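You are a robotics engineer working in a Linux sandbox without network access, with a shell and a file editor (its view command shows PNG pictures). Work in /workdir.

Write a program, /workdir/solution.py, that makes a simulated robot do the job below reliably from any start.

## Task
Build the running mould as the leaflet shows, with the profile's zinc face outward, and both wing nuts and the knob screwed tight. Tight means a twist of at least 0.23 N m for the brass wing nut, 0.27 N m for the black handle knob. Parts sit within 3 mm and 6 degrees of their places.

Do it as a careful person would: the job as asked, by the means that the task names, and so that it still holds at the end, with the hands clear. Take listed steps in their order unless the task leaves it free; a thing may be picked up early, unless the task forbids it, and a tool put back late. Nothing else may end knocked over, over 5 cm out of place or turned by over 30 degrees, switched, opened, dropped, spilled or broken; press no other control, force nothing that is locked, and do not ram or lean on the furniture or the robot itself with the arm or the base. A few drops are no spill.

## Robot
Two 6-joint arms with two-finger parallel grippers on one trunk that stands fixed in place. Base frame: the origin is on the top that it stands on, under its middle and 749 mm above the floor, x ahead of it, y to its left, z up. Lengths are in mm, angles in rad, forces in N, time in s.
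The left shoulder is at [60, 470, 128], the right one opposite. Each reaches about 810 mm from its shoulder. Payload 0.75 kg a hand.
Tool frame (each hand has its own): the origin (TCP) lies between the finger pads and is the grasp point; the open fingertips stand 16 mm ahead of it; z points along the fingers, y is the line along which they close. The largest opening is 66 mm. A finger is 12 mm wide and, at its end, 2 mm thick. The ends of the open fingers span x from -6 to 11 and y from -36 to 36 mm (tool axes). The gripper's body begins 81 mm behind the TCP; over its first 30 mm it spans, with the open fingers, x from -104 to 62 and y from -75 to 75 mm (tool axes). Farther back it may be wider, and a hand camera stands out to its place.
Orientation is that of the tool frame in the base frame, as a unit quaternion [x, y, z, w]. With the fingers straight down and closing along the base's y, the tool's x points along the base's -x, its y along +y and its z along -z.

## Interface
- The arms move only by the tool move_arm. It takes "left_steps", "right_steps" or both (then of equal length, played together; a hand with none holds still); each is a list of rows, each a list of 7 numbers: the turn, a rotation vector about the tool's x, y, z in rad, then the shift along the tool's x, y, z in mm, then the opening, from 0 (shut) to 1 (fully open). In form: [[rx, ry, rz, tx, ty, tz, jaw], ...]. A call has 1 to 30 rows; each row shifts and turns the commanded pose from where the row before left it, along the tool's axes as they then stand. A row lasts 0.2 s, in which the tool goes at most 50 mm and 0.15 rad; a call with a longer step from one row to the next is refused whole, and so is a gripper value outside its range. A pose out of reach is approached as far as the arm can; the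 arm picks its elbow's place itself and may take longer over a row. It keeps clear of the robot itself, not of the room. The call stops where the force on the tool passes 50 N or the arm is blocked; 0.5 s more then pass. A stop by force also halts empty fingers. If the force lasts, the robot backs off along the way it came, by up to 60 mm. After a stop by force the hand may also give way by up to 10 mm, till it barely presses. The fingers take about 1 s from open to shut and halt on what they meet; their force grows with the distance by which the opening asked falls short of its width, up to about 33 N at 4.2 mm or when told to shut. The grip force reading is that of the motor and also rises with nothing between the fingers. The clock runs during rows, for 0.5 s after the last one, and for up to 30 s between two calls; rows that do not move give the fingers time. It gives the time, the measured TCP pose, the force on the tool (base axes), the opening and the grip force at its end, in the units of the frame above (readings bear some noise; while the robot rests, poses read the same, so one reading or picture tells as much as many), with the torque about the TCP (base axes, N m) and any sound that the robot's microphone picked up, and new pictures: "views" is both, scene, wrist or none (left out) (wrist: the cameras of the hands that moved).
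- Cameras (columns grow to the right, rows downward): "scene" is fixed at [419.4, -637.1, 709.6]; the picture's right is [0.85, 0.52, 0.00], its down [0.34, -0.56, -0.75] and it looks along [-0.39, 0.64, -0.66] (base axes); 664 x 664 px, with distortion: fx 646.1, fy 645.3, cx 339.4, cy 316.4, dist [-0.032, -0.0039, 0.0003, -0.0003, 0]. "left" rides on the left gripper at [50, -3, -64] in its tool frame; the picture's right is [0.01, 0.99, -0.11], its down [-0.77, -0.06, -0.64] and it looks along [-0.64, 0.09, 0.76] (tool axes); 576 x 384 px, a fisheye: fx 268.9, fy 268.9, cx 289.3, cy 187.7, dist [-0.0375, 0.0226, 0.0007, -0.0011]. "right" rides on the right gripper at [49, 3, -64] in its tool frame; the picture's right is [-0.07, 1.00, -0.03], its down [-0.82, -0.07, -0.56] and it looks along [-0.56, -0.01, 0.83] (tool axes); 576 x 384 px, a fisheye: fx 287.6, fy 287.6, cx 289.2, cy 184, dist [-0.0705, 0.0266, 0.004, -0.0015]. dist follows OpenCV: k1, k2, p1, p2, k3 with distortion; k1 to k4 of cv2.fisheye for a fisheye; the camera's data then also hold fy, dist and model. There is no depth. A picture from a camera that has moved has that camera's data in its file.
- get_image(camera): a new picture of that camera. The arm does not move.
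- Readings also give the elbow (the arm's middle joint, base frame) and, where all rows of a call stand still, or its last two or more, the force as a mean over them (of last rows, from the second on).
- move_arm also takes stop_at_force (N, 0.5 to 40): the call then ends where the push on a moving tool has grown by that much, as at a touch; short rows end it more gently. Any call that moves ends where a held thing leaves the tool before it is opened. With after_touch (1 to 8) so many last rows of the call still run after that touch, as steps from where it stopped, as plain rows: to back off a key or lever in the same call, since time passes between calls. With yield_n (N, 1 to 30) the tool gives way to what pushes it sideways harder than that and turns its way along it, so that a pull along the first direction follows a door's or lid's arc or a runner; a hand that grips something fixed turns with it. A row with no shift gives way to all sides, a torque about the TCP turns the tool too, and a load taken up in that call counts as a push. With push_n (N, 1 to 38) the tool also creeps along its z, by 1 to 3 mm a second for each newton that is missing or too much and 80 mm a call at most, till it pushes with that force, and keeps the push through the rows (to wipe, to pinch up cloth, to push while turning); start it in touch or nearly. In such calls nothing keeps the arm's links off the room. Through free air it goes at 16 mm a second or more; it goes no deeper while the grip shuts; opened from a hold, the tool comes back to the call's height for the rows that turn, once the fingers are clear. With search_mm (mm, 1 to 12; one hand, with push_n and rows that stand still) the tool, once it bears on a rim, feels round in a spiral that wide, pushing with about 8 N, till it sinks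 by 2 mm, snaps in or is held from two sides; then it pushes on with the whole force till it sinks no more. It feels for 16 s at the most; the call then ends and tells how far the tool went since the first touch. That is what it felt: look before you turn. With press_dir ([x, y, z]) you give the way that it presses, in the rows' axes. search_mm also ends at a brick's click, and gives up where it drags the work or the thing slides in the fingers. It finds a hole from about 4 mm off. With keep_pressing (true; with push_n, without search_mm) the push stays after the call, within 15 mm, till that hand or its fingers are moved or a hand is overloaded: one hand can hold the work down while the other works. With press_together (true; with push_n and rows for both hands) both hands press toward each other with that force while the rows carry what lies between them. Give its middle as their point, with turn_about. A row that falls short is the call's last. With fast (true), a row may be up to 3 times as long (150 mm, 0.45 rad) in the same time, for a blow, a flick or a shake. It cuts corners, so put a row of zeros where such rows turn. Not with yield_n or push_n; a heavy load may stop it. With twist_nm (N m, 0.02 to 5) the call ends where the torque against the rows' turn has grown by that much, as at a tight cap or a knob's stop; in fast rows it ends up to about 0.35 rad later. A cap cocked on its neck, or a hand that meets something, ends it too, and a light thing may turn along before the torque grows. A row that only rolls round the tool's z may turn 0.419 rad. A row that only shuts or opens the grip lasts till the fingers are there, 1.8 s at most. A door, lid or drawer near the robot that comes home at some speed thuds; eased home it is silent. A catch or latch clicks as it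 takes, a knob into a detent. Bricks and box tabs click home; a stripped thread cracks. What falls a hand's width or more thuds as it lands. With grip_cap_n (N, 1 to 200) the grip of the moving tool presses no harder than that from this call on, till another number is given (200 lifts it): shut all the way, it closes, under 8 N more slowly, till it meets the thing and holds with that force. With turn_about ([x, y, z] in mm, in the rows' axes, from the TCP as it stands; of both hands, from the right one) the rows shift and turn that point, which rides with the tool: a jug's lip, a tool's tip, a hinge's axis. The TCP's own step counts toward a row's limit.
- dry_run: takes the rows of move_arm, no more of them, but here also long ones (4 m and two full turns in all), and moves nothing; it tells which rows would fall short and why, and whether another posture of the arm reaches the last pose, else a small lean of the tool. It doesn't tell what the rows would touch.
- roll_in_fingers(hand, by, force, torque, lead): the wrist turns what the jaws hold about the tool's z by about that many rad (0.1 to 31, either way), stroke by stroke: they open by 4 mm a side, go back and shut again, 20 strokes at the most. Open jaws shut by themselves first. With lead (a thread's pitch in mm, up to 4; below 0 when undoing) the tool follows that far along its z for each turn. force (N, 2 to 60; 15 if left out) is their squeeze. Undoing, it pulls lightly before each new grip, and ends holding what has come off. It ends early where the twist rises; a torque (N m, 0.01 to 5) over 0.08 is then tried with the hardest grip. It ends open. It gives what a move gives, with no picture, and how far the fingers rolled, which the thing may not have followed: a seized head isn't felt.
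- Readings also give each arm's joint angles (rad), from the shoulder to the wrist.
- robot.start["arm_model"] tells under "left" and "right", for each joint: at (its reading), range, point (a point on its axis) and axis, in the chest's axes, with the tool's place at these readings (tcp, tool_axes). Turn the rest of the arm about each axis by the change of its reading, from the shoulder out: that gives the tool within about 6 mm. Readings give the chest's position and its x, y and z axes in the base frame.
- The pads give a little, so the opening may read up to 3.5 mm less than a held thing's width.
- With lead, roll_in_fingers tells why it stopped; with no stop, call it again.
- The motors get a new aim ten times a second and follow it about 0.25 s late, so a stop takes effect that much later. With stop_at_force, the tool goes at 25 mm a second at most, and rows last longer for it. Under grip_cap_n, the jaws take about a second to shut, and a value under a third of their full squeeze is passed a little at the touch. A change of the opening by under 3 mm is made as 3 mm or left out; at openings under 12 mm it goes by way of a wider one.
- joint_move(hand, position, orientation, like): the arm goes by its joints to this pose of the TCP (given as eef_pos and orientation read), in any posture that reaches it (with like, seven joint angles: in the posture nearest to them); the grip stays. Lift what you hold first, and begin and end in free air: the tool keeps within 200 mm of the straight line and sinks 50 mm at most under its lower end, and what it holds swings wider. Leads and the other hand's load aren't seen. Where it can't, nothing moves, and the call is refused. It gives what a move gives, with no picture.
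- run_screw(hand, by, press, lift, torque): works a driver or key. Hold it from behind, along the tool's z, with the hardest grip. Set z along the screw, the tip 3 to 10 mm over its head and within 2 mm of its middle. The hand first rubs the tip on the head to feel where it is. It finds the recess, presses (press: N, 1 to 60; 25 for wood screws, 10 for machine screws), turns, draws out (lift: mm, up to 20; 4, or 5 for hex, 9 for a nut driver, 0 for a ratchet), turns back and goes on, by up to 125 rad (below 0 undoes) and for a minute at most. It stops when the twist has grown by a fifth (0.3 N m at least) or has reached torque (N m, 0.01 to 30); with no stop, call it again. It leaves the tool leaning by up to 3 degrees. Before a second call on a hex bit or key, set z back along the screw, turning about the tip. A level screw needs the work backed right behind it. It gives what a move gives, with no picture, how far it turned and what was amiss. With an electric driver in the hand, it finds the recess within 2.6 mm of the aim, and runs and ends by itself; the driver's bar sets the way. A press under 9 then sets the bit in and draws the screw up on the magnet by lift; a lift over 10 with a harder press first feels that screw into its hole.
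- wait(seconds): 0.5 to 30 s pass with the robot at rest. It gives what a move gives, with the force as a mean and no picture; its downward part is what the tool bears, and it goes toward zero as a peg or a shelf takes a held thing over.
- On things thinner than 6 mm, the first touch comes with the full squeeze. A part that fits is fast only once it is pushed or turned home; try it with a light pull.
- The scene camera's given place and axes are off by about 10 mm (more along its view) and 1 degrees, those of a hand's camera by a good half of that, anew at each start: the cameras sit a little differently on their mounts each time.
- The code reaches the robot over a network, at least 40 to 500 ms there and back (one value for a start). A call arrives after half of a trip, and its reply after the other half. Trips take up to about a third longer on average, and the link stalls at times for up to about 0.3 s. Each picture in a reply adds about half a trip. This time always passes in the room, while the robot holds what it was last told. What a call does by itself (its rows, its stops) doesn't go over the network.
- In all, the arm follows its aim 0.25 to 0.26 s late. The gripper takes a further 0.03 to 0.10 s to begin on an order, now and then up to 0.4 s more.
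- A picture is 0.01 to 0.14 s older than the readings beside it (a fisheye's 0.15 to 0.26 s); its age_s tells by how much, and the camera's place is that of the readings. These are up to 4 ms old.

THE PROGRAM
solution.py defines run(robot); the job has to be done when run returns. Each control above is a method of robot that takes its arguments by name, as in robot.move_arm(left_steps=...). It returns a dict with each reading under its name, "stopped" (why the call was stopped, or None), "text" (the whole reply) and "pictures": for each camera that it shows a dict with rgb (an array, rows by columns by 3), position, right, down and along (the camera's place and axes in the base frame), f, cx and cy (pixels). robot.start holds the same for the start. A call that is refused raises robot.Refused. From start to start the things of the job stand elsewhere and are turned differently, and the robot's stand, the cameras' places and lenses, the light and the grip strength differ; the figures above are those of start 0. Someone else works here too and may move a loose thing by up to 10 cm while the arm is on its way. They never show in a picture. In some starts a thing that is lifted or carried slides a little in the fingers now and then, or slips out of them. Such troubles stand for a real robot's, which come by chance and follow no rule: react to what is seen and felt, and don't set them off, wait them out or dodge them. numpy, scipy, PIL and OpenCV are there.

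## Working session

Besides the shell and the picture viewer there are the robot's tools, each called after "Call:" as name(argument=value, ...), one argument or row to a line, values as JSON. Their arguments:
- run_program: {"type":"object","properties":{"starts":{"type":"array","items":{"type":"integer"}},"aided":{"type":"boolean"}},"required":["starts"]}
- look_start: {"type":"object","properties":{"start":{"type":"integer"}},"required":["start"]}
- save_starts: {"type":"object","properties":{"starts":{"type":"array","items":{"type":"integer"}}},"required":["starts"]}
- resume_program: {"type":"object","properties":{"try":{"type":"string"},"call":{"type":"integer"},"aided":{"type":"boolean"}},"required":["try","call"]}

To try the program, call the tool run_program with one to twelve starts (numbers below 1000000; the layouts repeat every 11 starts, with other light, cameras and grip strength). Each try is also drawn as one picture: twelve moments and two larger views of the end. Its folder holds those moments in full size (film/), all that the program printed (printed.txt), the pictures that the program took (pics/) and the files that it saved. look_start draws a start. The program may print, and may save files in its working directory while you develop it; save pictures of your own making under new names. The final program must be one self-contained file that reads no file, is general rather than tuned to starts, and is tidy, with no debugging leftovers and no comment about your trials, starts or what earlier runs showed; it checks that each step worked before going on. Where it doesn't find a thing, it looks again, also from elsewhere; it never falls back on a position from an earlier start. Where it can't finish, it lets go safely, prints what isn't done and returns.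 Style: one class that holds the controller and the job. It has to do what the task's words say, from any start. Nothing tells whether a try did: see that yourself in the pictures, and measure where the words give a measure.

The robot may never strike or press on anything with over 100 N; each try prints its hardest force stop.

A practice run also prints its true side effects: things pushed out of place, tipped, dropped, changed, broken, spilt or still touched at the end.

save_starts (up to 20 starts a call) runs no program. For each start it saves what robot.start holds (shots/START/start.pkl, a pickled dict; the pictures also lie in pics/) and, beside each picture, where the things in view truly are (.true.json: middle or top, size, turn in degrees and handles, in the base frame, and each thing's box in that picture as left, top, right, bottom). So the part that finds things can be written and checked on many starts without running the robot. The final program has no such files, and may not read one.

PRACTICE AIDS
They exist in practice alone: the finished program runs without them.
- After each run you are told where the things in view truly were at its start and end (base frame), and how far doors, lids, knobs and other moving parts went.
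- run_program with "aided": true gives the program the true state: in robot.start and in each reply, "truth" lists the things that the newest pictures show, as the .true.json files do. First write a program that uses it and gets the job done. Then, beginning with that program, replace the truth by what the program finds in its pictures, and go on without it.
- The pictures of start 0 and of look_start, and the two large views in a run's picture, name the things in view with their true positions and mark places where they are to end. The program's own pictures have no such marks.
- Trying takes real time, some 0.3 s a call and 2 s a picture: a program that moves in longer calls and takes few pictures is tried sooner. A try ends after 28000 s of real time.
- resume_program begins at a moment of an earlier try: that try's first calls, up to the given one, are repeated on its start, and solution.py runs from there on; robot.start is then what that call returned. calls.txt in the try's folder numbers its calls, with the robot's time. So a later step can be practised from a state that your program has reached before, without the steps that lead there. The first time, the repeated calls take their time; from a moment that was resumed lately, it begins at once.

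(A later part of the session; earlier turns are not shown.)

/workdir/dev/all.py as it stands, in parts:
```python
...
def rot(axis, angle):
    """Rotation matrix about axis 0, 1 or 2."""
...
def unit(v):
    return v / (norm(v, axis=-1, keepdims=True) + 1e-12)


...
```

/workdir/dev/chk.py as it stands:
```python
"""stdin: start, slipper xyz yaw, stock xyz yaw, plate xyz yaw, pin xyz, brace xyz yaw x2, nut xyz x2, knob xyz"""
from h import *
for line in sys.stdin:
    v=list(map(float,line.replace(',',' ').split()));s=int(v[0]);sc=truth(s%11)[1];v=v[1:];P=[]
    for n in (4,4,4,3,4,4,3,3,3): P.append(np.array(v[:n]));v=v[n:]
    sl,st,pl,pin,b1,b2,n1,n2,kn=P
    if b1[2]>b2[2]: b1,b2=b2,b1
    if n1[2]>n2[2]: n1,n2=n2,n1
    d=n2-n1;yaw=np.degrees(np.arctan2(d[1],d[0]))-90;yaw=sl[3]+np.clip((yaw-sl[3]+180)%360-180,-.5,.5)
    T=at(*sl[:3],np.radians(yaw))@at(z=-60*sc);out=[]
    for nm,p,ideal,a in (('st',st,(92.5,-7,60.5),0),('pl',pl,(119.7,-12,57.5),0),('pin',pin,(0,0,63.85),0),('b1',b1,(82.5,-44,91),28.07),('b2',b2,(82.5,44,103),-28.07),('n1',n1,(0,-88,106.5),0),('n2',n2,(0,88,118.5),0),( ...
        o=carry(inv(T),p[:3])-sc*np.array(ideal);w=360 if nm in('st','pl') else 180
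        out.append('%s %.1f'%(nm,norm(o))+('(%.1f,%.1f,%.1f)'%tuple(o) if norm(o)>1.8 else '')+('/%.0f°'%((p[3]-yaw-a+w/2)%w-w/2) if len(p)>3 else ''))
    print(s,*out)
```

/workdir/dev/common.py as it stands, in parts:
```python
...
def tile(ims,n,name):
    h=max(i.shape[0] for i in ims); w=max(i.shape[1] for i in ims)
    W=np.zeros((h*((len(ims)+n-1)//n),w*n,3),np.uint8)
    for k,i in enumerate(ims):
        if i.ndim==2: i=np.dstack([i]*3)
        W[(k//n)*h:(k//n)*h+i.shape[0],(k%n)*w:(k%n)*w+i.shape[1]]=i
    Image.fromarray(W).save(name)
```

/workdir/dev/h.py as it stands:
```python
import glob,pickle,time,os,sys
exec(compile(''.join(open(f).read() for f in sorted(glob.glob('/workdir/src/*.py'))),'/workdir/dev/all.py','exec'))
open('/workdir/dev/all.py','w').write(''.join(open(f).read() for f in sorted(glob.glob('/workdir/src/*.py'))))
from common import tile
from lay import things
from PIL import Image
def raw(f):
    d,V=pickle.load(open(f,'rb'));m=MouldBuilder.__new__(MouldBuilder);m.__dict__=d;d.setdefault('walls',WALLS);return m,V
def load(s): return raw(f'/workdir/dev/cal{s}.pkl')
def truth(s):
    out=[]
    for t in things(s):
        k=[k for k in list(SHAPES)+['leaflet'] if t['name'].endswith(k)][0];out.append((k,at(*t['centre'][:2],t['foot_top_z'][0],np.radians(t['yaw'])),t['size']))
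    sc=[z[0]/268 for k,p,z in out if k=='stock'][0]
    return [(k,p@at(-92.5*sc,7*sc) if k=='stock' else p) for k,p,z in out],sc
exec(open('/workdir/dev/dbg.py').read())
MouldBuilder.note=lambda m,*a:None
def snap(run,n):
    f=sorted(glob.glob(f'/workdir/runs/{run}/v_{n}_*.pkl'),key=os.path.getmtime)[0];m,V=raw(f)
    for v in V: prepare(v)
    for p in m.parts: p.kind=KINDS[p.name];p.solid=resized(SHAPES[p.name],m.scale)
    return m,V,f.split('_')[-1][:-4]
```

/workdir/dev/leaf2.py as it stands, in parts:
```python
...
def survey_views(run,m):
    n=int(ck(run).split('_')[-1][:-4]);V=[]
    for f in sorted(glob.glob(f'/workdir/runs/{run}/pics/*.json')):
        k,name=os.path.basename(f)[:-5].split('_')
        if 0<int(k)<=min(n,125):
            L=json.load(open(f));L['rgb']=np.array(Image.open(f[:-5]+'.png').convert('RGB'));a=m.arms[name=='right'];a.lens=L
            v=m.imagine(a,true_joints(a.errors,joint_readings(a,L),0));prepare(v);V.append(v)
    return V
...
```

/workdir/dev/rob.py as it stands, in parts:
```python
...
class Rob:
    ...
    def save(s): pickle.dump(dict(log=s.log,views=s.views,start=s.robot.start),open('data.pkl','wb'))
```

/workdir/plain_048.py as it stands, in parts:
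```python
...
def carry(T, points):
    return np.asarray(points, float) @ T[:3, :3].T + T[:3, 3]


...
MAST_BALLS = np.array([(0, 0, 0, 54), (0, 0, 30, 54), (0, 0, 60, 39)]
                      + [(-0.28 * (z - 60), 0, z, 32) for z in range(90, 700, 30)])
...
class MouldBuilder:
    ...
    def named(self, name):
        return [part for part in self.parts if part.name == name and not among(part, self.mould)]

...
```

```bash
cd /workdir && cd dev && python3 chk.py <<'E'
88 214 -37 54 -153 125 -74 54 -153 97 -83 51 -153 215 -37 58 115 -35 86 -125 158 -117 99 -1 256 -119 115 172 46 103 60 -116 134
89 212 -63 52 -171 123 -70 53 -172 96 -69 49 -172 212 -63 56 128 -33 82 37 140 -117 94 -19 225 -147 109 199 21 97 54 -87 126
90 231 -54 57 150 155 -3 58 150 133 15 54 150 231 -55 61 182 25 88 -2 139 -52 100 122 187 -130 116 275 22 104 88 27 134
91 212 -65 56 138 149 -1 57 138 132 21 53 138 212 -66 60 181 19 87 -13 123 -44 99 -70 155 -130 114 270 -1 102 91 41 131
92 213 31 54 -51 262 -40 54 -51 275 -64 51 -51 213 32 58 230 -55 83 -23 294 -3 94 101 277 83 109 148 -21 98 311 -89 126
93 226 -61 52 -175 141 -62 52 -175 115 -59 49 -175 227 -61 55 154 -109 92 -23 146 -28 81 33 233 -143 106 220 21 95 73 -74 123
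94 185 12 57 -141 107 -42 57 -141 82 -56 54 -141 186 12 61 92 -6 89 -113 148 -77 101 11 243 -58 117 128 83 105 53 -94 136
95 198 15 55 -140 124 -40 55 -140 98 -54 52 -140 199 15 59 107 -5 86 -111 165 -73 98 12 255 -52 114 141 82 101 72 -92 132
96 182 -2 54 -141 109 -52 55 -142 85 -65 52 -142 183 -2 58 94 -19 84 -113 147 -85 96 -169 236 -68 111 129 64 99 58 -101 128
97 183 15 58 -141 108 -38 59 -141 83 -51 55 -141 183 14 62 148 -70 101 11 93 -3 89 -113 238 -53 116 128 82 104 56 -88 134
98 200 2 59 139 135 68 60 139 117 89 56 139 200 2 63 109 23 102 -69 166 90 90 -13 143 -64 118 258 68 106 76 110 136
E
ls ../runs/048_start93 ../runs/048_start93/film; ls ../runs/048_start93/pics | wc -l; head -5 ../runs/048_start93/calls.txt
```

```text
88 st 1.3/0° pl 1.0/0° pin 1.0 b1 0.9/-0° b2 0.8/0° n1 0.5 n2 0.8 kn 0.9
89 st 0.6/-1° pl 0.6/-1° pin 0.3 b1 1.3/0° b2 0.6/0° n1 0.1 n2 0.5 kn 0.6
90 st 2.2(-1.9,1.0,0.5)/0° pl 2.0(-1.2,1.5,-0.5)/0° pin 1.0 b1 1.3/-0° b2 2.5(-2.5,0.0,-0.3)/0° n1 0.9 n2 0.8 kn 2.4(-1.9,1.5,-0.1)
91 st 1.6/-0° pl 1.1/-0° pin 1.0 b1 2.3(-1.9,1.1,0.6)/1° b2 1.0/-0° n1 0.8 n2 0.9 kn 1.8
92 st 1.4/0° pl 0.7/0° pin 1.1 b1 0.9/0° b2 0.8/0° n1 0.4 n2 0.7 kn 1.3
93 st 1.7/0° pl 1.4/0° pin 1.2 b1 1.8(0.2,1.8,0.1)/0° b2 1.8/1° n1 0.6 n2 0.8 kn 1.0
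94 st 1.2/-0° pl 1.0/-0° pin 1.0 b1 1.9(-1.8,0.6,-0.0)/-0° b2 0.6/-0° n1 0.7 n2 0.8 kn 1.8
95 st 1.4/-0° pl 0.9/-0° pin 1.0 b1 0.7/1° b2 1.6/-0° n1 0.8 n2 0.5 kn 0.4
96 st 1.4/-1° pl 0.9/-1° pin 1.0 b1 0.7/-0° b2 0.5/0° n1 0.6 n2 0.6 kn 1.4
97 st 0.8/-0° pl 1.0/-0° pin 1.0 b1 0.8/-0° b2 0.9/-0° n1 0.5 n2 0.6 kn 0.6
98 st 0.5/0° pl 1.1/0° pin 0.1 b1 0.9/-0° b2 0.1/0° n1 0.6 n2 1.0 kn 0.8
../runs/048_start93:
calls.txt
film
film.png
pics
printed.txt
solution.py

../runs/048_start93/film:
00_0s.png
01_57s.png
02_142s.png
03_291s.png
04_452s.png
05_699s.png
06_1070s.png
07_1321s.png
08_1630s.png
09_2007s.png
10_2746s.png
11_3074s.png
518
1 0.9 s joint_move
2 2.0 s joint_move
3 5.7 s move_arm
4 6.8 s joint_move
5 11.3 s move_arm
```

View /workdir/runs/048_start93/film.png

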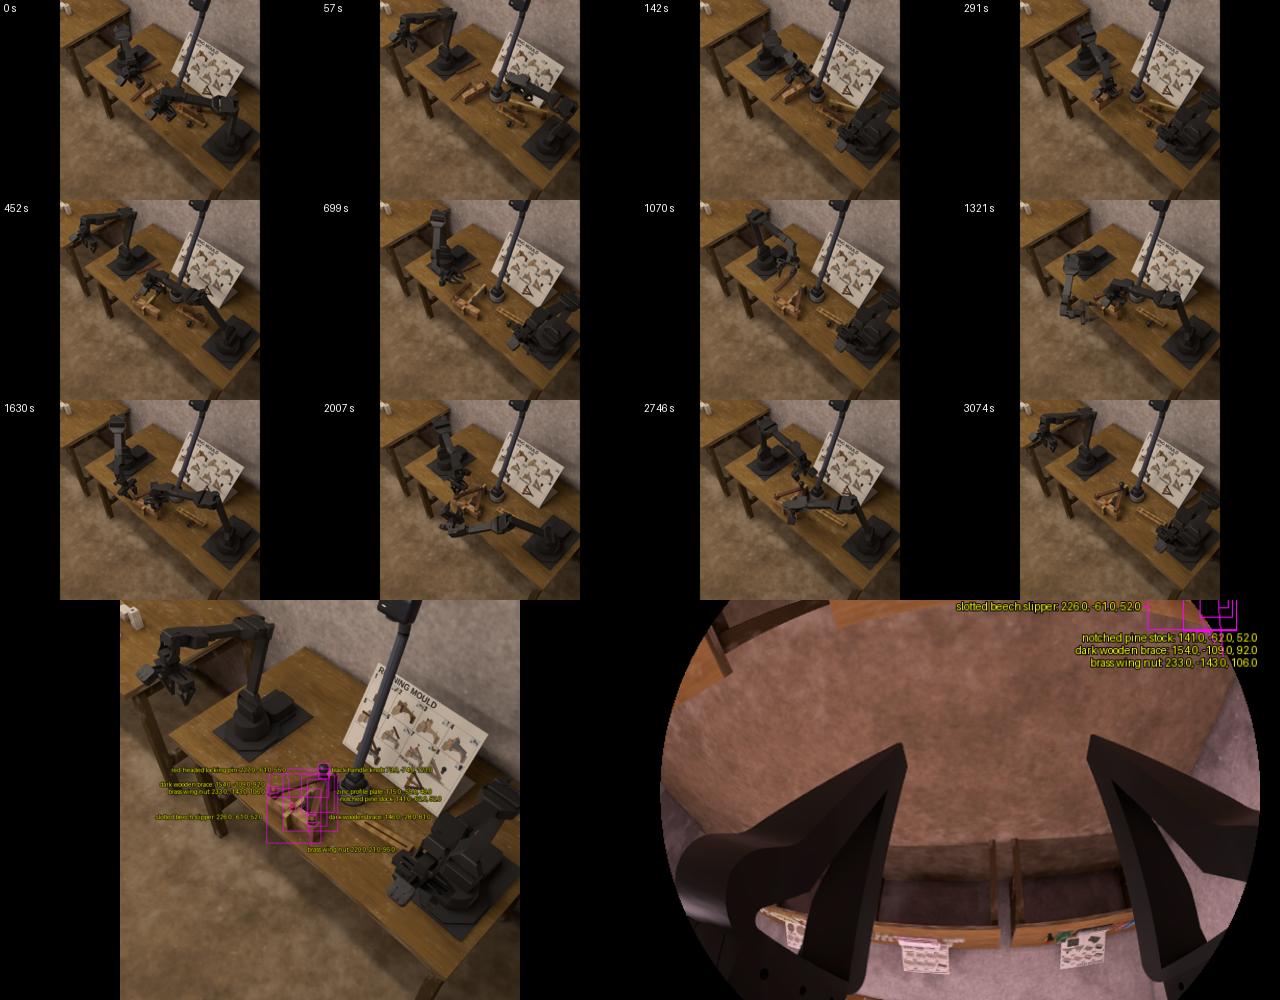

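```bash
cd /workdir/dev && ls ../runs/048_start93/pics | tail -4; cat ../runs/048_start93/pics/$(ls ../runs/048_start93/pics | grep json | tail -1) | head -c 700; echo; cat common.py | grep -A8 "def tile"; cat > t5.py <<'E'
from h import *
import json
P={88:(97,-83,51,-153),89:(96,-69,49,-172),90:(133,15,54,150),91:(132,21,53,138),92:(275,-64,51,-51),93:(115,-59,49,-175),94:(82,-56,54,-141),95:(98,-54,52,-140),96:(85,-65,52,-142),97:(83,-51,55,-141),98:(117,89,56,139)}
ims=[]
for s,(x,y,z,a) in P.items():
    n=rot(2,np.radians(a))@(0,-1,0);c=np.array([x,y,z]);best=(-9,None)
    fs=sorted(glob.glob(f'/workdir/runs/048_start{s}/pics/*.json'),key=lambda f:int(os.path.basename(f).split('_')[0]))
    for f in fs[len(fs)//3:]:
        j=json.load(open(f));d=c-j['position'];u=unit(d);loc=np.array([u@j['right'],u@j['down'],u@j['along']])
        if loc[2]>.75 and loc[1]<.05 and norm(d)<330: best=max(best,(-u@n,f,loc,j),key=first)
    im=np.array(Image.open(best[1][:-4]+'png').convert('RGB'));im=(255*(im/255)**.75).astype(np.uint8)
    cv2.putText(im,'%d %s'%(s,os.path.basename(best[1])[:-5]),(5,375),0,.7,(255,255,0),2);ims.append(im)
tile(ims,3,'a.png')
E
python3 t5.py
```

```text
991_right.json
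991_right.png
995_right.json
995_right.png
{"position": [242.2, -151.9, 202.0], "right": [0.99, 0.0796, -0.1167], "down": [0.0984, -0.9814, 0.1644], "along": [-0.1014, -0.1742, -0.9795], "f": 256.9, "cx": 287.8, "cy": 184.3, "fy": 256.9, "dist": [-0.0404, 0.032, 0.0025, -0.0015], "model": "fisheye", "age_s": 0.236}
def tile(ims,n,name):
    h=max(i.shape[0] for i in ims); w=max(i.shape[1] for i in ims)
    W=np.zeros((h*((len(ims)+n-1)//n),w*n,3),np.uint8)
    for k,i in enumerate(ims):
        if i.ndim==2: i=np.dstack([i]*3)
        W[(k//n)*h:(k//n)*h+i.shape[0],(k%n)*w:(k%n)*w+i.shape[1]]=i
    Image.fromarray(W).save(name)
```

View /workdir/dev/a.png

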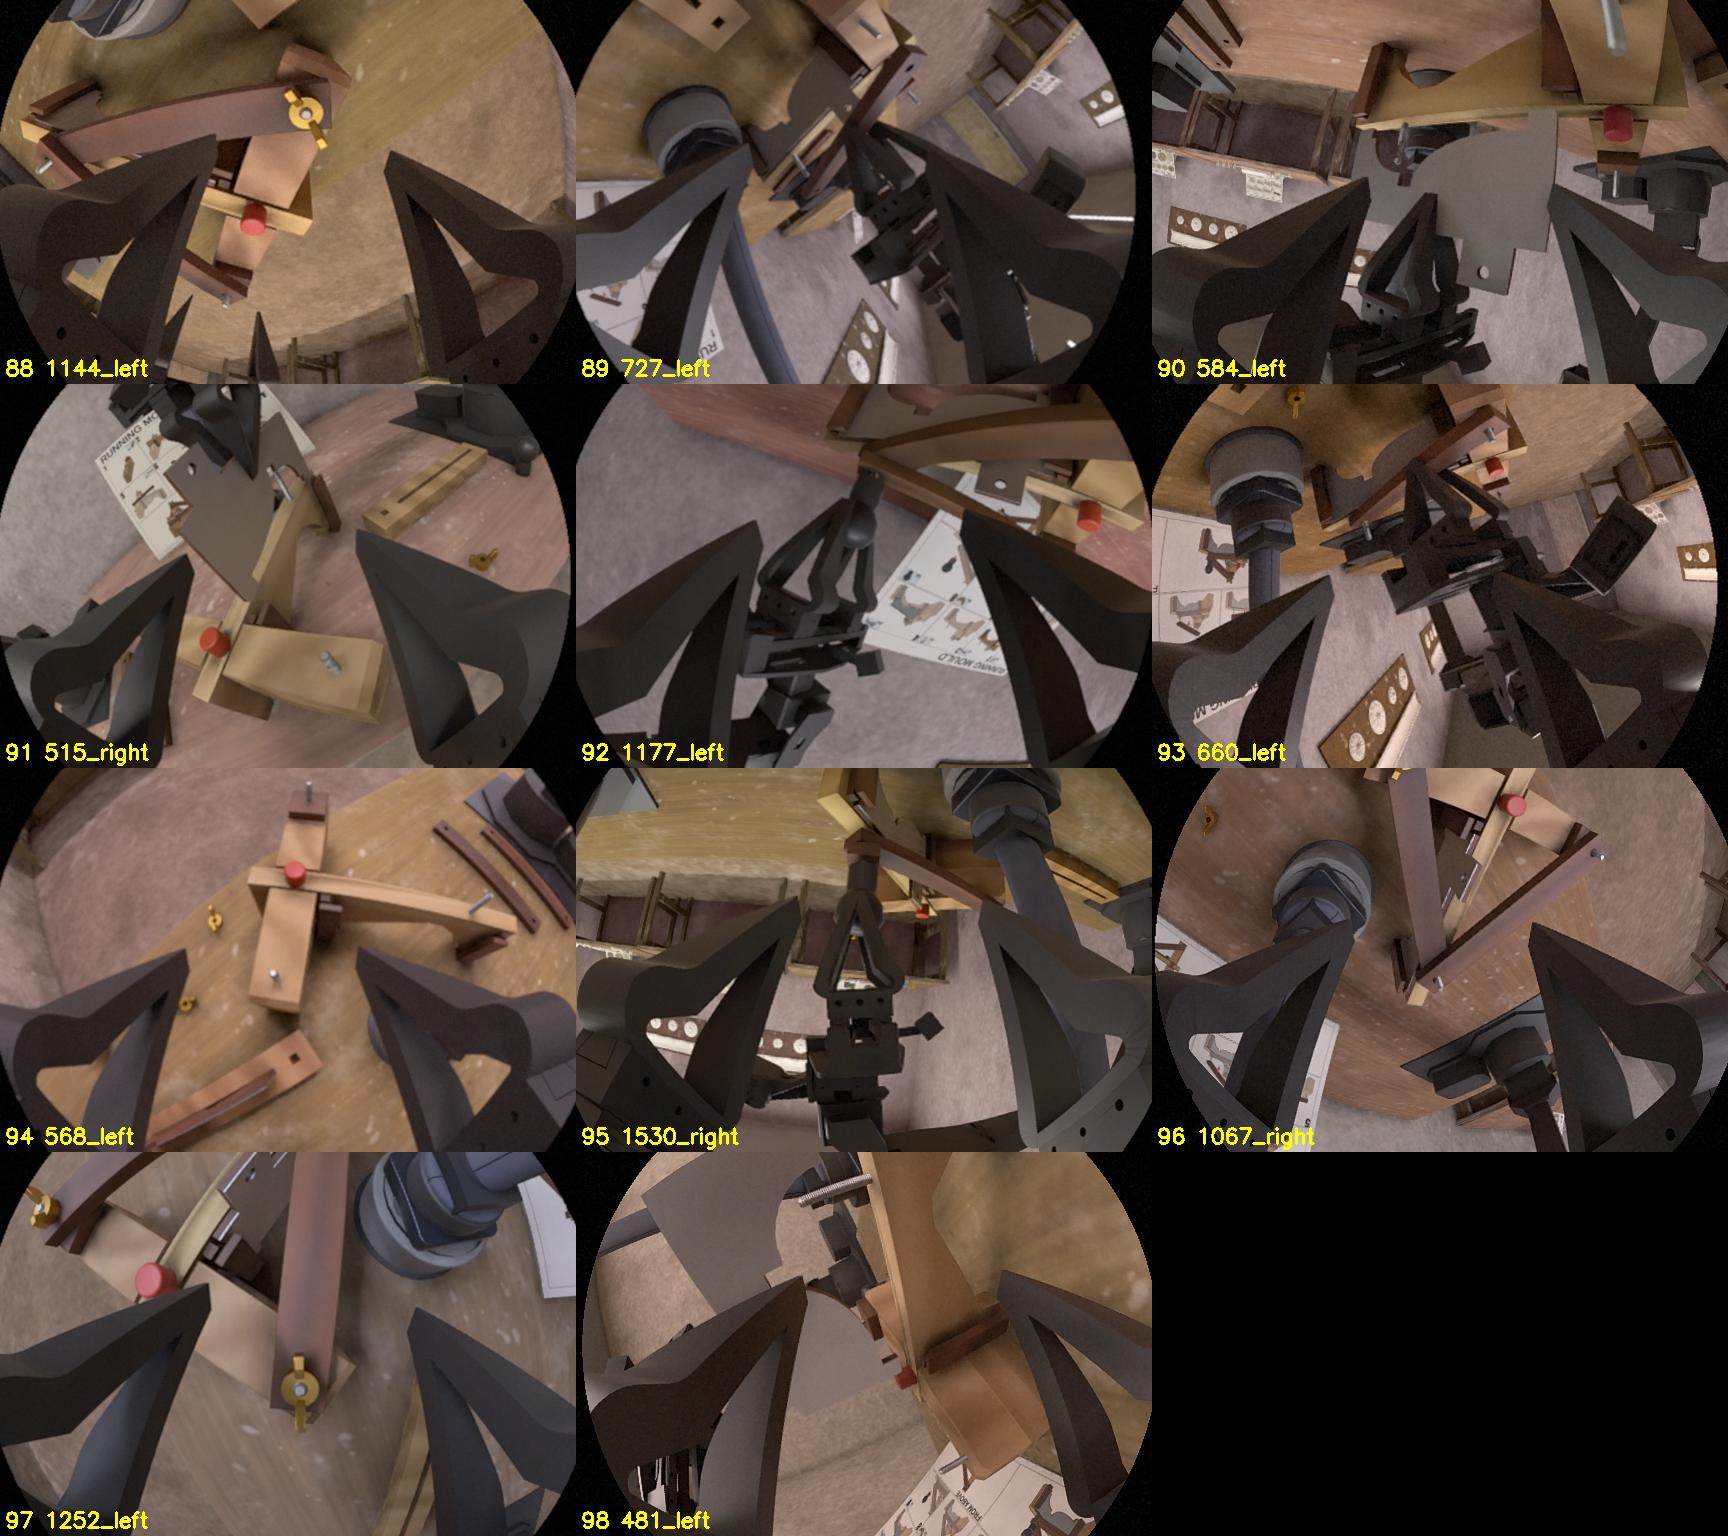

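```bash
cd /workdir/dev && awk 'NF>4' ../runs/048_start93/calls.txt | head; cat > pl.py <<'E'
"""pl.py RUN from to [n,n,...]: list a plain run's pictures, or tile the given ones"""
from h import *
import json
run,a,b=sys.argv[1],int(sys.argv[2]),int(sys.argv[3]);ims=[]
for f in sorted(glob.glob(f'/workdir/runs/{run}/pics/*.json'),key=lambda f:int(os.path.basename(f).split('_')[0])):
    n=int(os.path.basename(f).split('_')[0])
    if a<=n<=b:
        if len(sys.argv)<5: print('%d%s(%d,%d,%d)'%(n,f.split('_')[-1][0],*json.load(open(f))['position']),end=' ')
        elif str(n) in sys.argv[4].split(','):
            im=np.array(Image.open(f[:-4]+'png').convert('RGB'));im=(255*(im/255)**.75).astype(np.uint8)
            cv2.putText(im,os.path.basename(f)[:-5],(5,375),0,.7,(255,255,0),2);ims.append(im)
print()
if ims: tile(ims,3,sys.argv[5] if len(sys.argv)>5 else 'a.png')
E
python3 pl.py 048_start93 430 680; python3 pl.py 048_start90 590 860; python3 pl.py 048_start94 330 900
```

```text
437l(168,-46,214) 439r(154,-227,224) 446l(168,-46,191) 448r(154,-227,224) 458l(168,-45,158) 460r(154,-227,224) 465l(168,-46,199) 467r(154,-227,224) 475r(202,-72,207) 480r(14,-168,191) 486r(116,50,191) 490r(120,-236,147) 494r(-10,-333,124) 498r(-12,-335,95) 513r(-12,-336,123) 527r(258,-192,270) 531r(191,-51,323) 536r(361,-32,295) 540r(169,79,302) 544r(53,-256,289) 548r(-183,-272,268) 552r(-148,-437,313) 556r(-2,-365,346) 564r(-22,-329,124) 568r(-23,-332,95) 581r(-24,-331,123) 592r(133,-46,210) 594l(162,177,176) 602r(141,-41,203) 604l(162,177,176) 612r(141,-40,203) 614l(162,177,176) 622r(141,-40,204) 624l(162,177,176) 628r(140,-40,202) 630l(162,177,176) 642r(141,-40,190) 644l(161,177,176) 649r(141,-40,178) 651l(161,177,176) 658r(141,-40,165) 660l(161,177,176) 665r(141,-40,209) 667l(161,177,176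) 675r(100,-211,123) 
590l(315,70,156) 598r(158,5,217) 600l(315,70,156) 608r(159,5,216) 610l(315,70,156) 615r(160,4,203) 617l(315,70,156) 628r(159,5,162) 630l(315,70,156) 635r(160,5,204) 637l(315,70,156) 645l(126,262,119) 649l(124,265,94) 662l(125,265,119) 676r(133,-106,292) 680r(272,-80,325) 684r(184,54,281) 689r(191,-184,254) 695l(174,253,298) 700l(64,327,306) 704l(142,146,260) 708l(189,359,272) 712l(228,282,124) 722r(155,-42,280) 727r(206,-200,263) 731r(297,0,266) 736r(285,-104,309) 742l(149,178,334) 746l(41,317,277) 751l(285,309,305) 755l(171,307,302) 768l(152,271,114) 772l(149,273,85) 783l(151,273,113) 793l(250,26,203) 795r(12,-70,228) 801l(251,25,195) 803r(12,-70,228) 809l(251,26,180) 811r(12,-70,228) 816l(251,26,168) 818r(12,-70,228) 826l(251,26,154) 828r(12,-70,228) 833l(250,25,195) 835r(12,-70,228) 843l(146,316,136) 847l(143,319,111) 
333l(150,-15,157) 335r(336,7,217) 346l(151,-15,125) 348r(336,7,217) 354l(150,-16,169) 356r(336,7,217) 363l(22,94,186) 367l(20,97,162) 380l(20,95,183) 395l(162,-28,288) 399l(247,138,300) 403l(102,123,285) 408l(264,31,336) 412l(91,260,311) 416l(-47,251,294) 420l(172,281,259) 426l(71,113,297) 430l(94,87,306) 435l(-47,181,283) 439l(176,158,250) 444l(59,218,289) 448l(205,230,279) 452l(-18,287,283) 456l(95,193,331) 461l(163,320,261) 465l(38,82,188) 469l(38,80,162) 481l(38,79,182) 492l(175,65,232) 494r(56,-86,195) 500l(176,62,224) 502r(56,-86,195) 508l(176,62,212) 510r(56,-86,195) 528l(176,63,160) 530r(57,-86,195) 535l(179,63,205) 537r(57,-86,195) 553l(227,113,284) 558l(76,-29,283) 564l(284,-11,309) 568l(89,85,279) 572l(132,208,272) 576l(-11,182,258) 581l(178,323,308) 587l(79,128,264) 591l(207,271,277) 595l(-6,226,263) 600l(106,185,320) 605l(161,126,279) 610l(84,290,202) 614l(79,293,176) 633r(238,154,232) 637l(84,291,171) 646l(121,-19,221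) 648r(181,-147,211) 658l(123,-20,216) 660r(181,-147,211) 664l(124,-20,216) 666r(181,-147,211) 674l(124,-21,215) 676r(181,-147,211) 682l(123,-20,216) 684r(181,-147,211) 696l(123,-18,200) 698r(181,-147,211) 711l(124,-18,160) 713r(181,-147,211) 718l(122,-19,206) 720r(181,-147,211) 727r(24,-241,122) 732r(24,-244,96) 745r(24,-244,122) 756r(72,-29,215) 758l(253,49,197) 768r(73,-28,208) 770l(253,49,197) 781r(73,-27,208) 783l(253,49,197) 797r(74,-28,208) 799l(253,49,197) 803r(76,-25,211) 805l(253,49,197) 814r(77,-24,199) 816l(253,49,197) 822r(77,-24,185) 824l(253,49,197) 832r(76,-24,170) 834l(253,49,197) 840r(76,-23,213) 842l(253,49,197) 
```

```bash
cd /workdir/dev && python3 pl.py 048_start93 0 9999 498,513,556 x1.png && python3 pl.py 048_start90 0 9999 649,662,695,712,746,755 x2.png && python3 pl.py 048_start94 0 9999 367,380,535 x3.png && python3 -c "
from PIL import Image;import numpy as np
Image.fromarray(np.vstack([np.array(Image.open(f'x{k}.png')) for k in (1,2,3)])).save('a.png')"; python3 pl.py 048_start94 842 1000
```

```text
842l(253,49,197) 
```

View /workdir/dev/a.png

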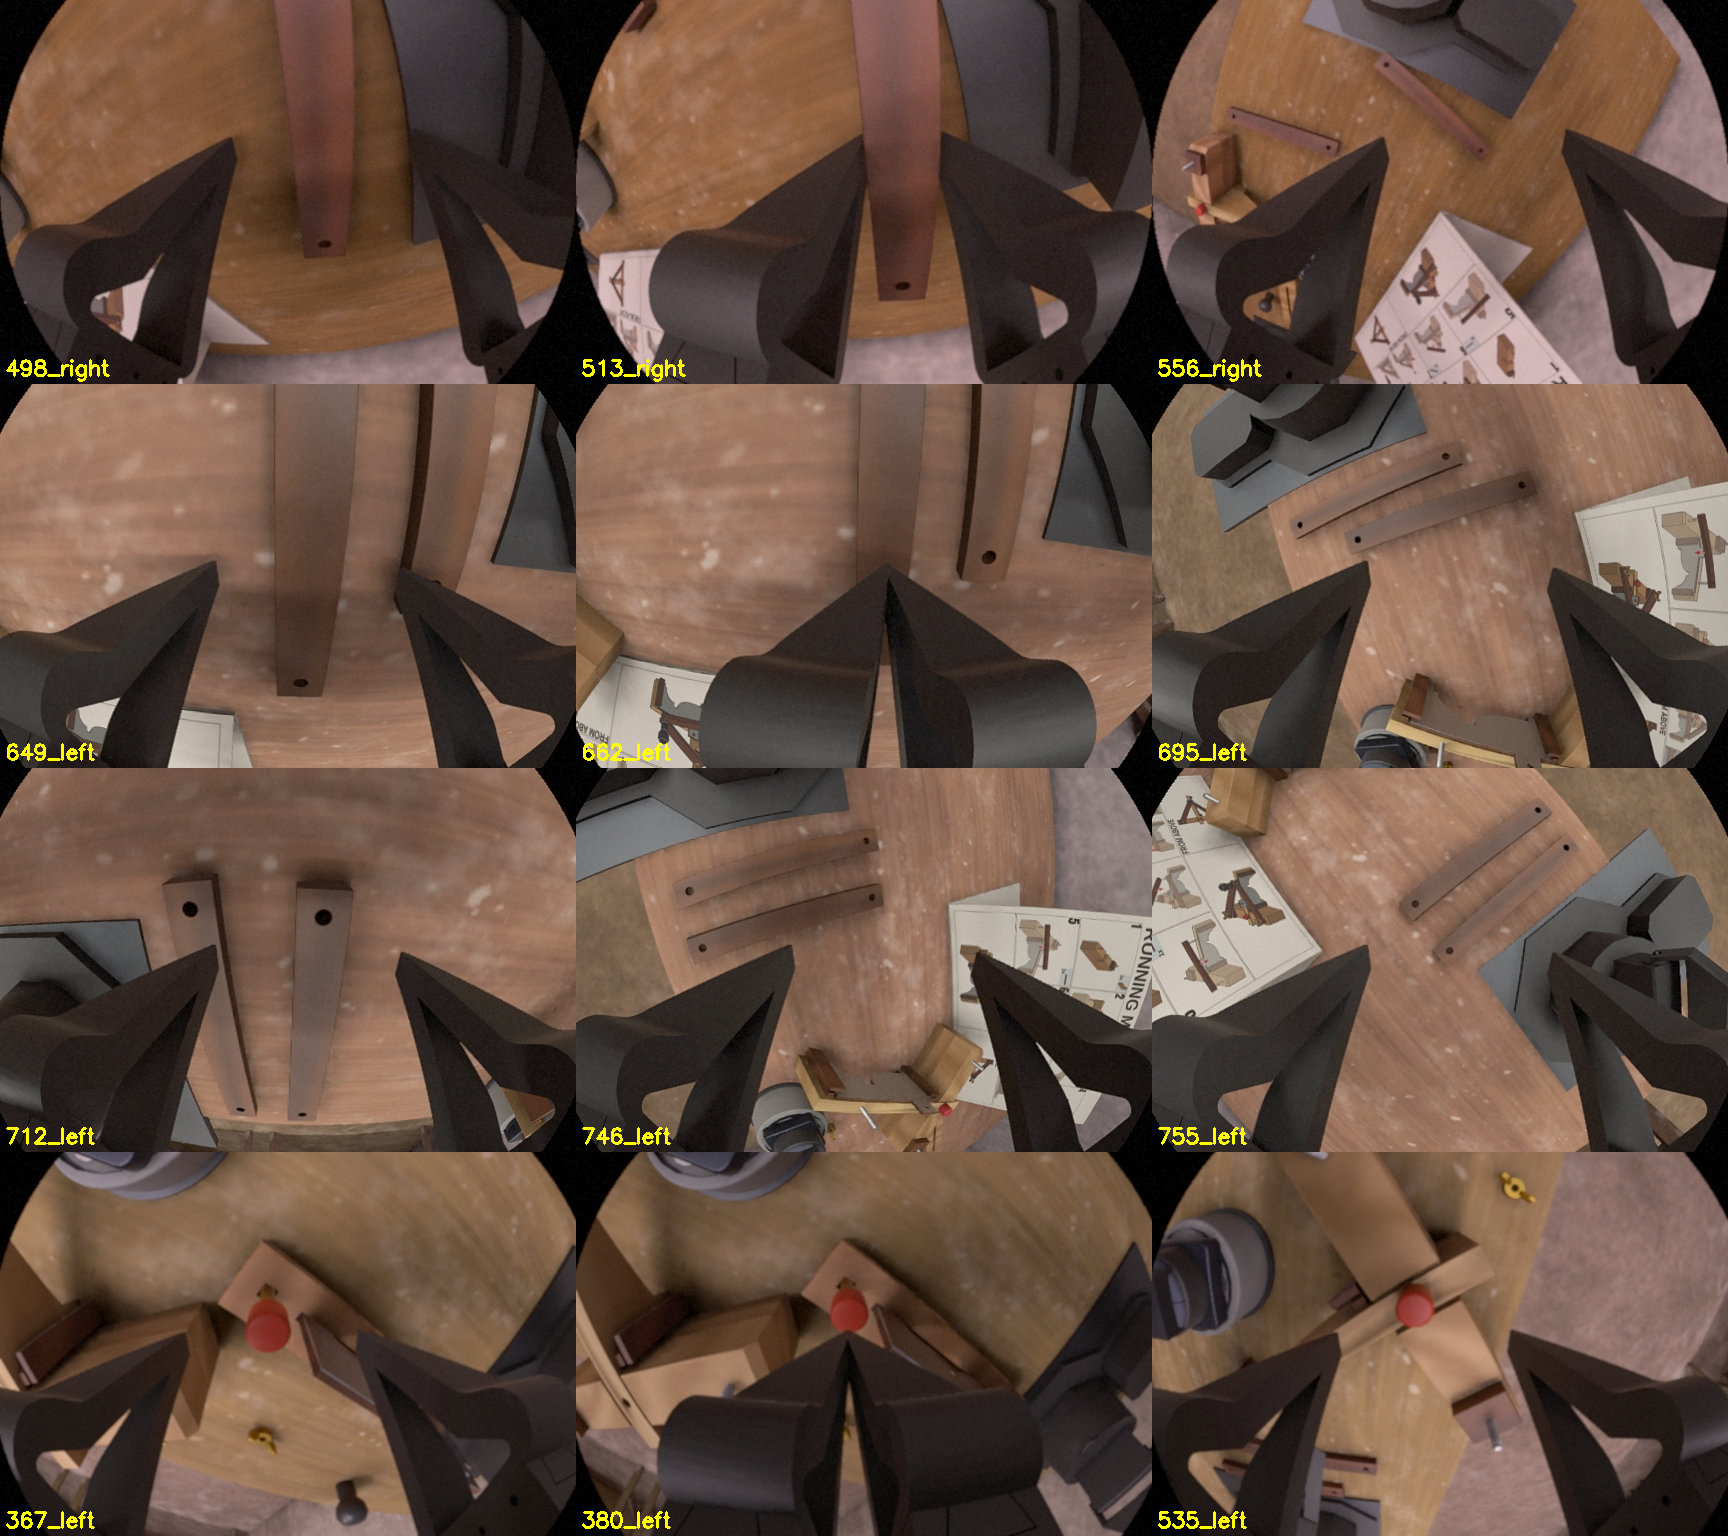

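```bash
cd /workdir/dev; python3 pl.py 048_start94 1000 1330; python3 pl.py 048_start96 1270 1600; sed -n '843,1250p' ../runs/048_start94/calls.txt | awk '{print $4}' | uniq -c | awk '$1>6'
```

```text
1271l(66,358,148) 1286l(67,359,162) 1294l(52,-118,246) 1296r(149,-213,221) 1304l(50,-119,239) 1306r(149,-213,221) 1311l(50,-118,233) 1313r(149,-213,221) 1316l(50,-117,248) 1318r(149,-213,221) 1328l(51,-120,239) 1330r(149,-213,221) 1335l(51,-119,233) 1337r(149,-213,221) 1342l(51,-118,251) 1344r(172,-207,272) 1348l(52,-119,238) 1350r(172,-207,272) 1356l(52,-119,233) 1358r(172,-207,272) 1361l(52,-118,248) 1363r(172,-207,272) 1369l(53,-119,240) 1371r(172,-207,272) 1376l(53,-119,234) 1378r(172,-207,272) 1383l(54,-119,251) 1385r(134,-234,231) 1391l(52,-120,239) 1393r(134,-234,231) 1397l(52,-120,239) 1399r(134,-234,231) 1407l(52,-120,239) 1409r(134,-234,231) 1416l(52,-119,233) 1418r(134,-234,231) 1421l(52,-119,246) 1423r(134,-234,231) 1429l(52,-119,238) 1431r(134,-234,231) 1436l(53,-118,233) 1438r(134,-234,231) 1450l(63,356,153) 1463l(65,357,161) 1469r(271,-67,301) 1473r(105,4,286) 1477r(227,19,341) 1482r(154,-128,311) 1489l(91,255,291) 1493l(194,387,283) 1497l(-45,313,288) 1501l(98,369,342) 1518l(65,357,176) 1522l(65,358,148) 1536l(66,358,161) 1544l(64,-122,247) 1546r(239,-149,217) 1552l(63,-121,238) 1554r(239,-149,217) 1564l(62,-121,226) 1566r(239,-149,217) 1571l(62,-121,271) 1573r(239,-149,217) 1579l(125,32,214) 1583l(126,33,190) 1594r(61,-153,277) 1598r(60,-152,248) 
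    408 dry_run
```

```bash
cd /workdir/dev && python3 pl.py 048_start94 1330 1480; sed -n '843,1345p' ../runs/048_start94/calls.txt | awk '{print $4}' | uniq -c | tr '\n' ' '; python3 pl.py 048_start96 0 9999 1304,1306,1313,1358,1418,1438,1552,1554,1566 a.png
```

```text
1377r(63,-378,125) 1390l(228,73,278) 1394l(50,9,257) 1399l(193,-57,327) 1403l(168,152,279) 1409r(88,-237,289) 1415r(-111,-328,317) 1419r(-47,-194,311) 1423r(106,-422,310) 1441r(38,-293,128) 1445r(37,-294,99) 1460r(37,-295,127) 1470r(140,-69,214) 1472l(253,95,219) 1479r(140,-69,194) 
    475 dry_run       1 move_arm       1 joint_move       1 move_arm       1 joint_move       1 wait       1 get_image       2 joint_move       4 move_arm       1 joint_move       1 move_arm       1 joint_move       1 move_arm       1 joint_move       1 wait       1 get_image       1 move_arm       1 joint_move       1 wait       1 get_image       2 move_arm       1 joint_move       1 wait       1 get_image 
```

View /workdir/dev/a.png

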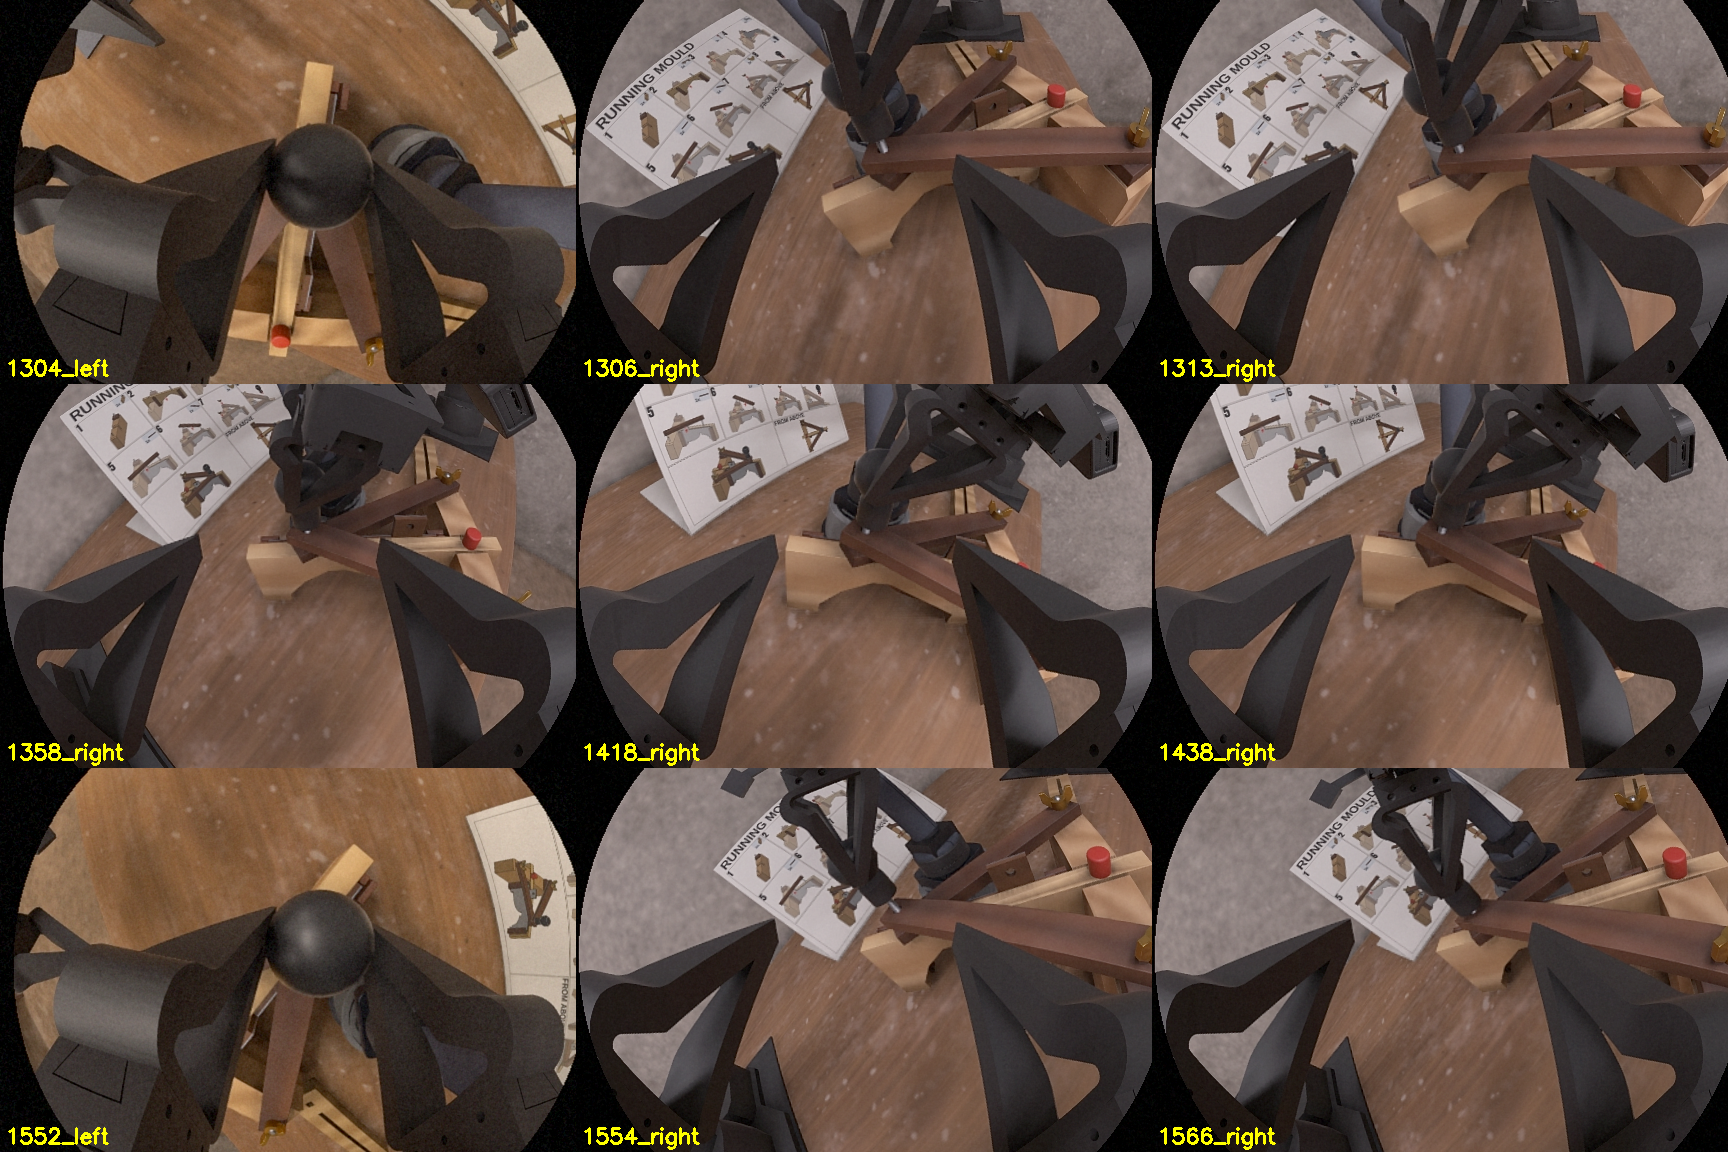

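```bash
cd /workdir/dev; cat > t5.py <<'E'
from h import *
import re
for run in sorted(glob.glob('/workdir/runs/04[1357]_*')+glob.glob('/workdir/runs/03[78]_*')):
    run=os.path.basename(run);L=[l.split() for l in open(f'/workdir/runs/{run}/log.txt')]
    on=False;out=[];low=False
    for w in L:
        if w[1:3]==['take','knob']: on=True;low=False
        elif w[1] in('==',): on=False
        elif on and w[1]=='lower': low=True
        elif on and w[1]=='off' and low:
            low=False;z=float(w[4].rstrip(']'))
            try: m,V=raw(glob.glob(f'/workdir/runs/{run}/v_{w[0]}_*.pkl')[0])
            except Exception: continue
            v=V[1];kn=m.named('knob')[0];u=unit(carry(kn.pose,(0,0,8))-v.T[:3,3]);d=MAST_BALLS[:,:3]-v.T[:3,3]
            out.append('%s%d'%('ok' if z<12*m.scale-2.5 else 'NO',(norm(np.cross(d,u),axis=1)-MAST_BALLS[:,3]+999*(d@u<0)).min()))
    if out: print(run[1:3]+'_'+run[9:],*out,end=' | ')
E
python3 t5.py
```

```text
37_45 ok238 | 37_46 ok0 | 37_47 ok90 | 37_48 ok980 | 37_53 ok-34 | 37_54 ok80 | 38_56 ok79 | 38_57 ok115 | 38_58 ok63 | 38_59 ok109 | 38_60 ok93 | 38_64 ok57 | 38_65 ok175 | 41_66 ok13 | 41_69 ok82 | 41_70 ok1066 | 41_71 ok-10 | 41_72 ok54 | 41_74 ok100 | 41_75 NO95 NO96 NO70 NO71 NO-9 NO-12 ok68 | 
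```

```bash
cd /workdir/dev && (OMP_NUM_THREADS=1 timeout 560 python3 syn.py "range(200,220)" > y1.txt 2>&1 & OMP_NUM_THREADS=1 timeout 560 python3 syn.py "range(220,240)" > y2.txt 2>&1; wait); cat y1.txt y2.txt | wc -l; grep -h "FAIL\|Error" y1.txt y2.txt | cut -c1-200
```

```text
36
215 0.99 4s FAIL there is no room to build the mould
```

```bash
cd /workdir/dev && cat why.py; ls ../runs/047_start83 | wc -l; OMP_NUM_THREADS=1 python3 why.py 215 | tail -30 | cut -c1-200
```

```text
from syn import *
seeds=list(map(int,sys.argv[1:]))
W=np.full((380*((len(seeds)+1)//2),1200,3),255,np.uint8)
for i,s in enumerate(seeds):
    m=make(s);plot(m,W,np.array([300+600*(i%2),220+380*(i//2)]));cv2.putText(W,str(s),(20+600*(i%2),30+380*(i//2)),0,.8,(0,0,0))
    print(s,[(p.name,xyzt(p.pose)) for p in m.parts if not m.plan(p,[p.pose]) and p.name!='block'],xyzt(m.fixtures[2].pose))
Image.fromarray(W).save('a.png')
36
215 [('slipper', array([ 17.6, -94.9,  -0.9, 107.6]))] [-150.  -150.    -0.9   88. ]
```

```bash
cd /workdir && cmp solution.py plain_048.py
```

```text
(no output)
```

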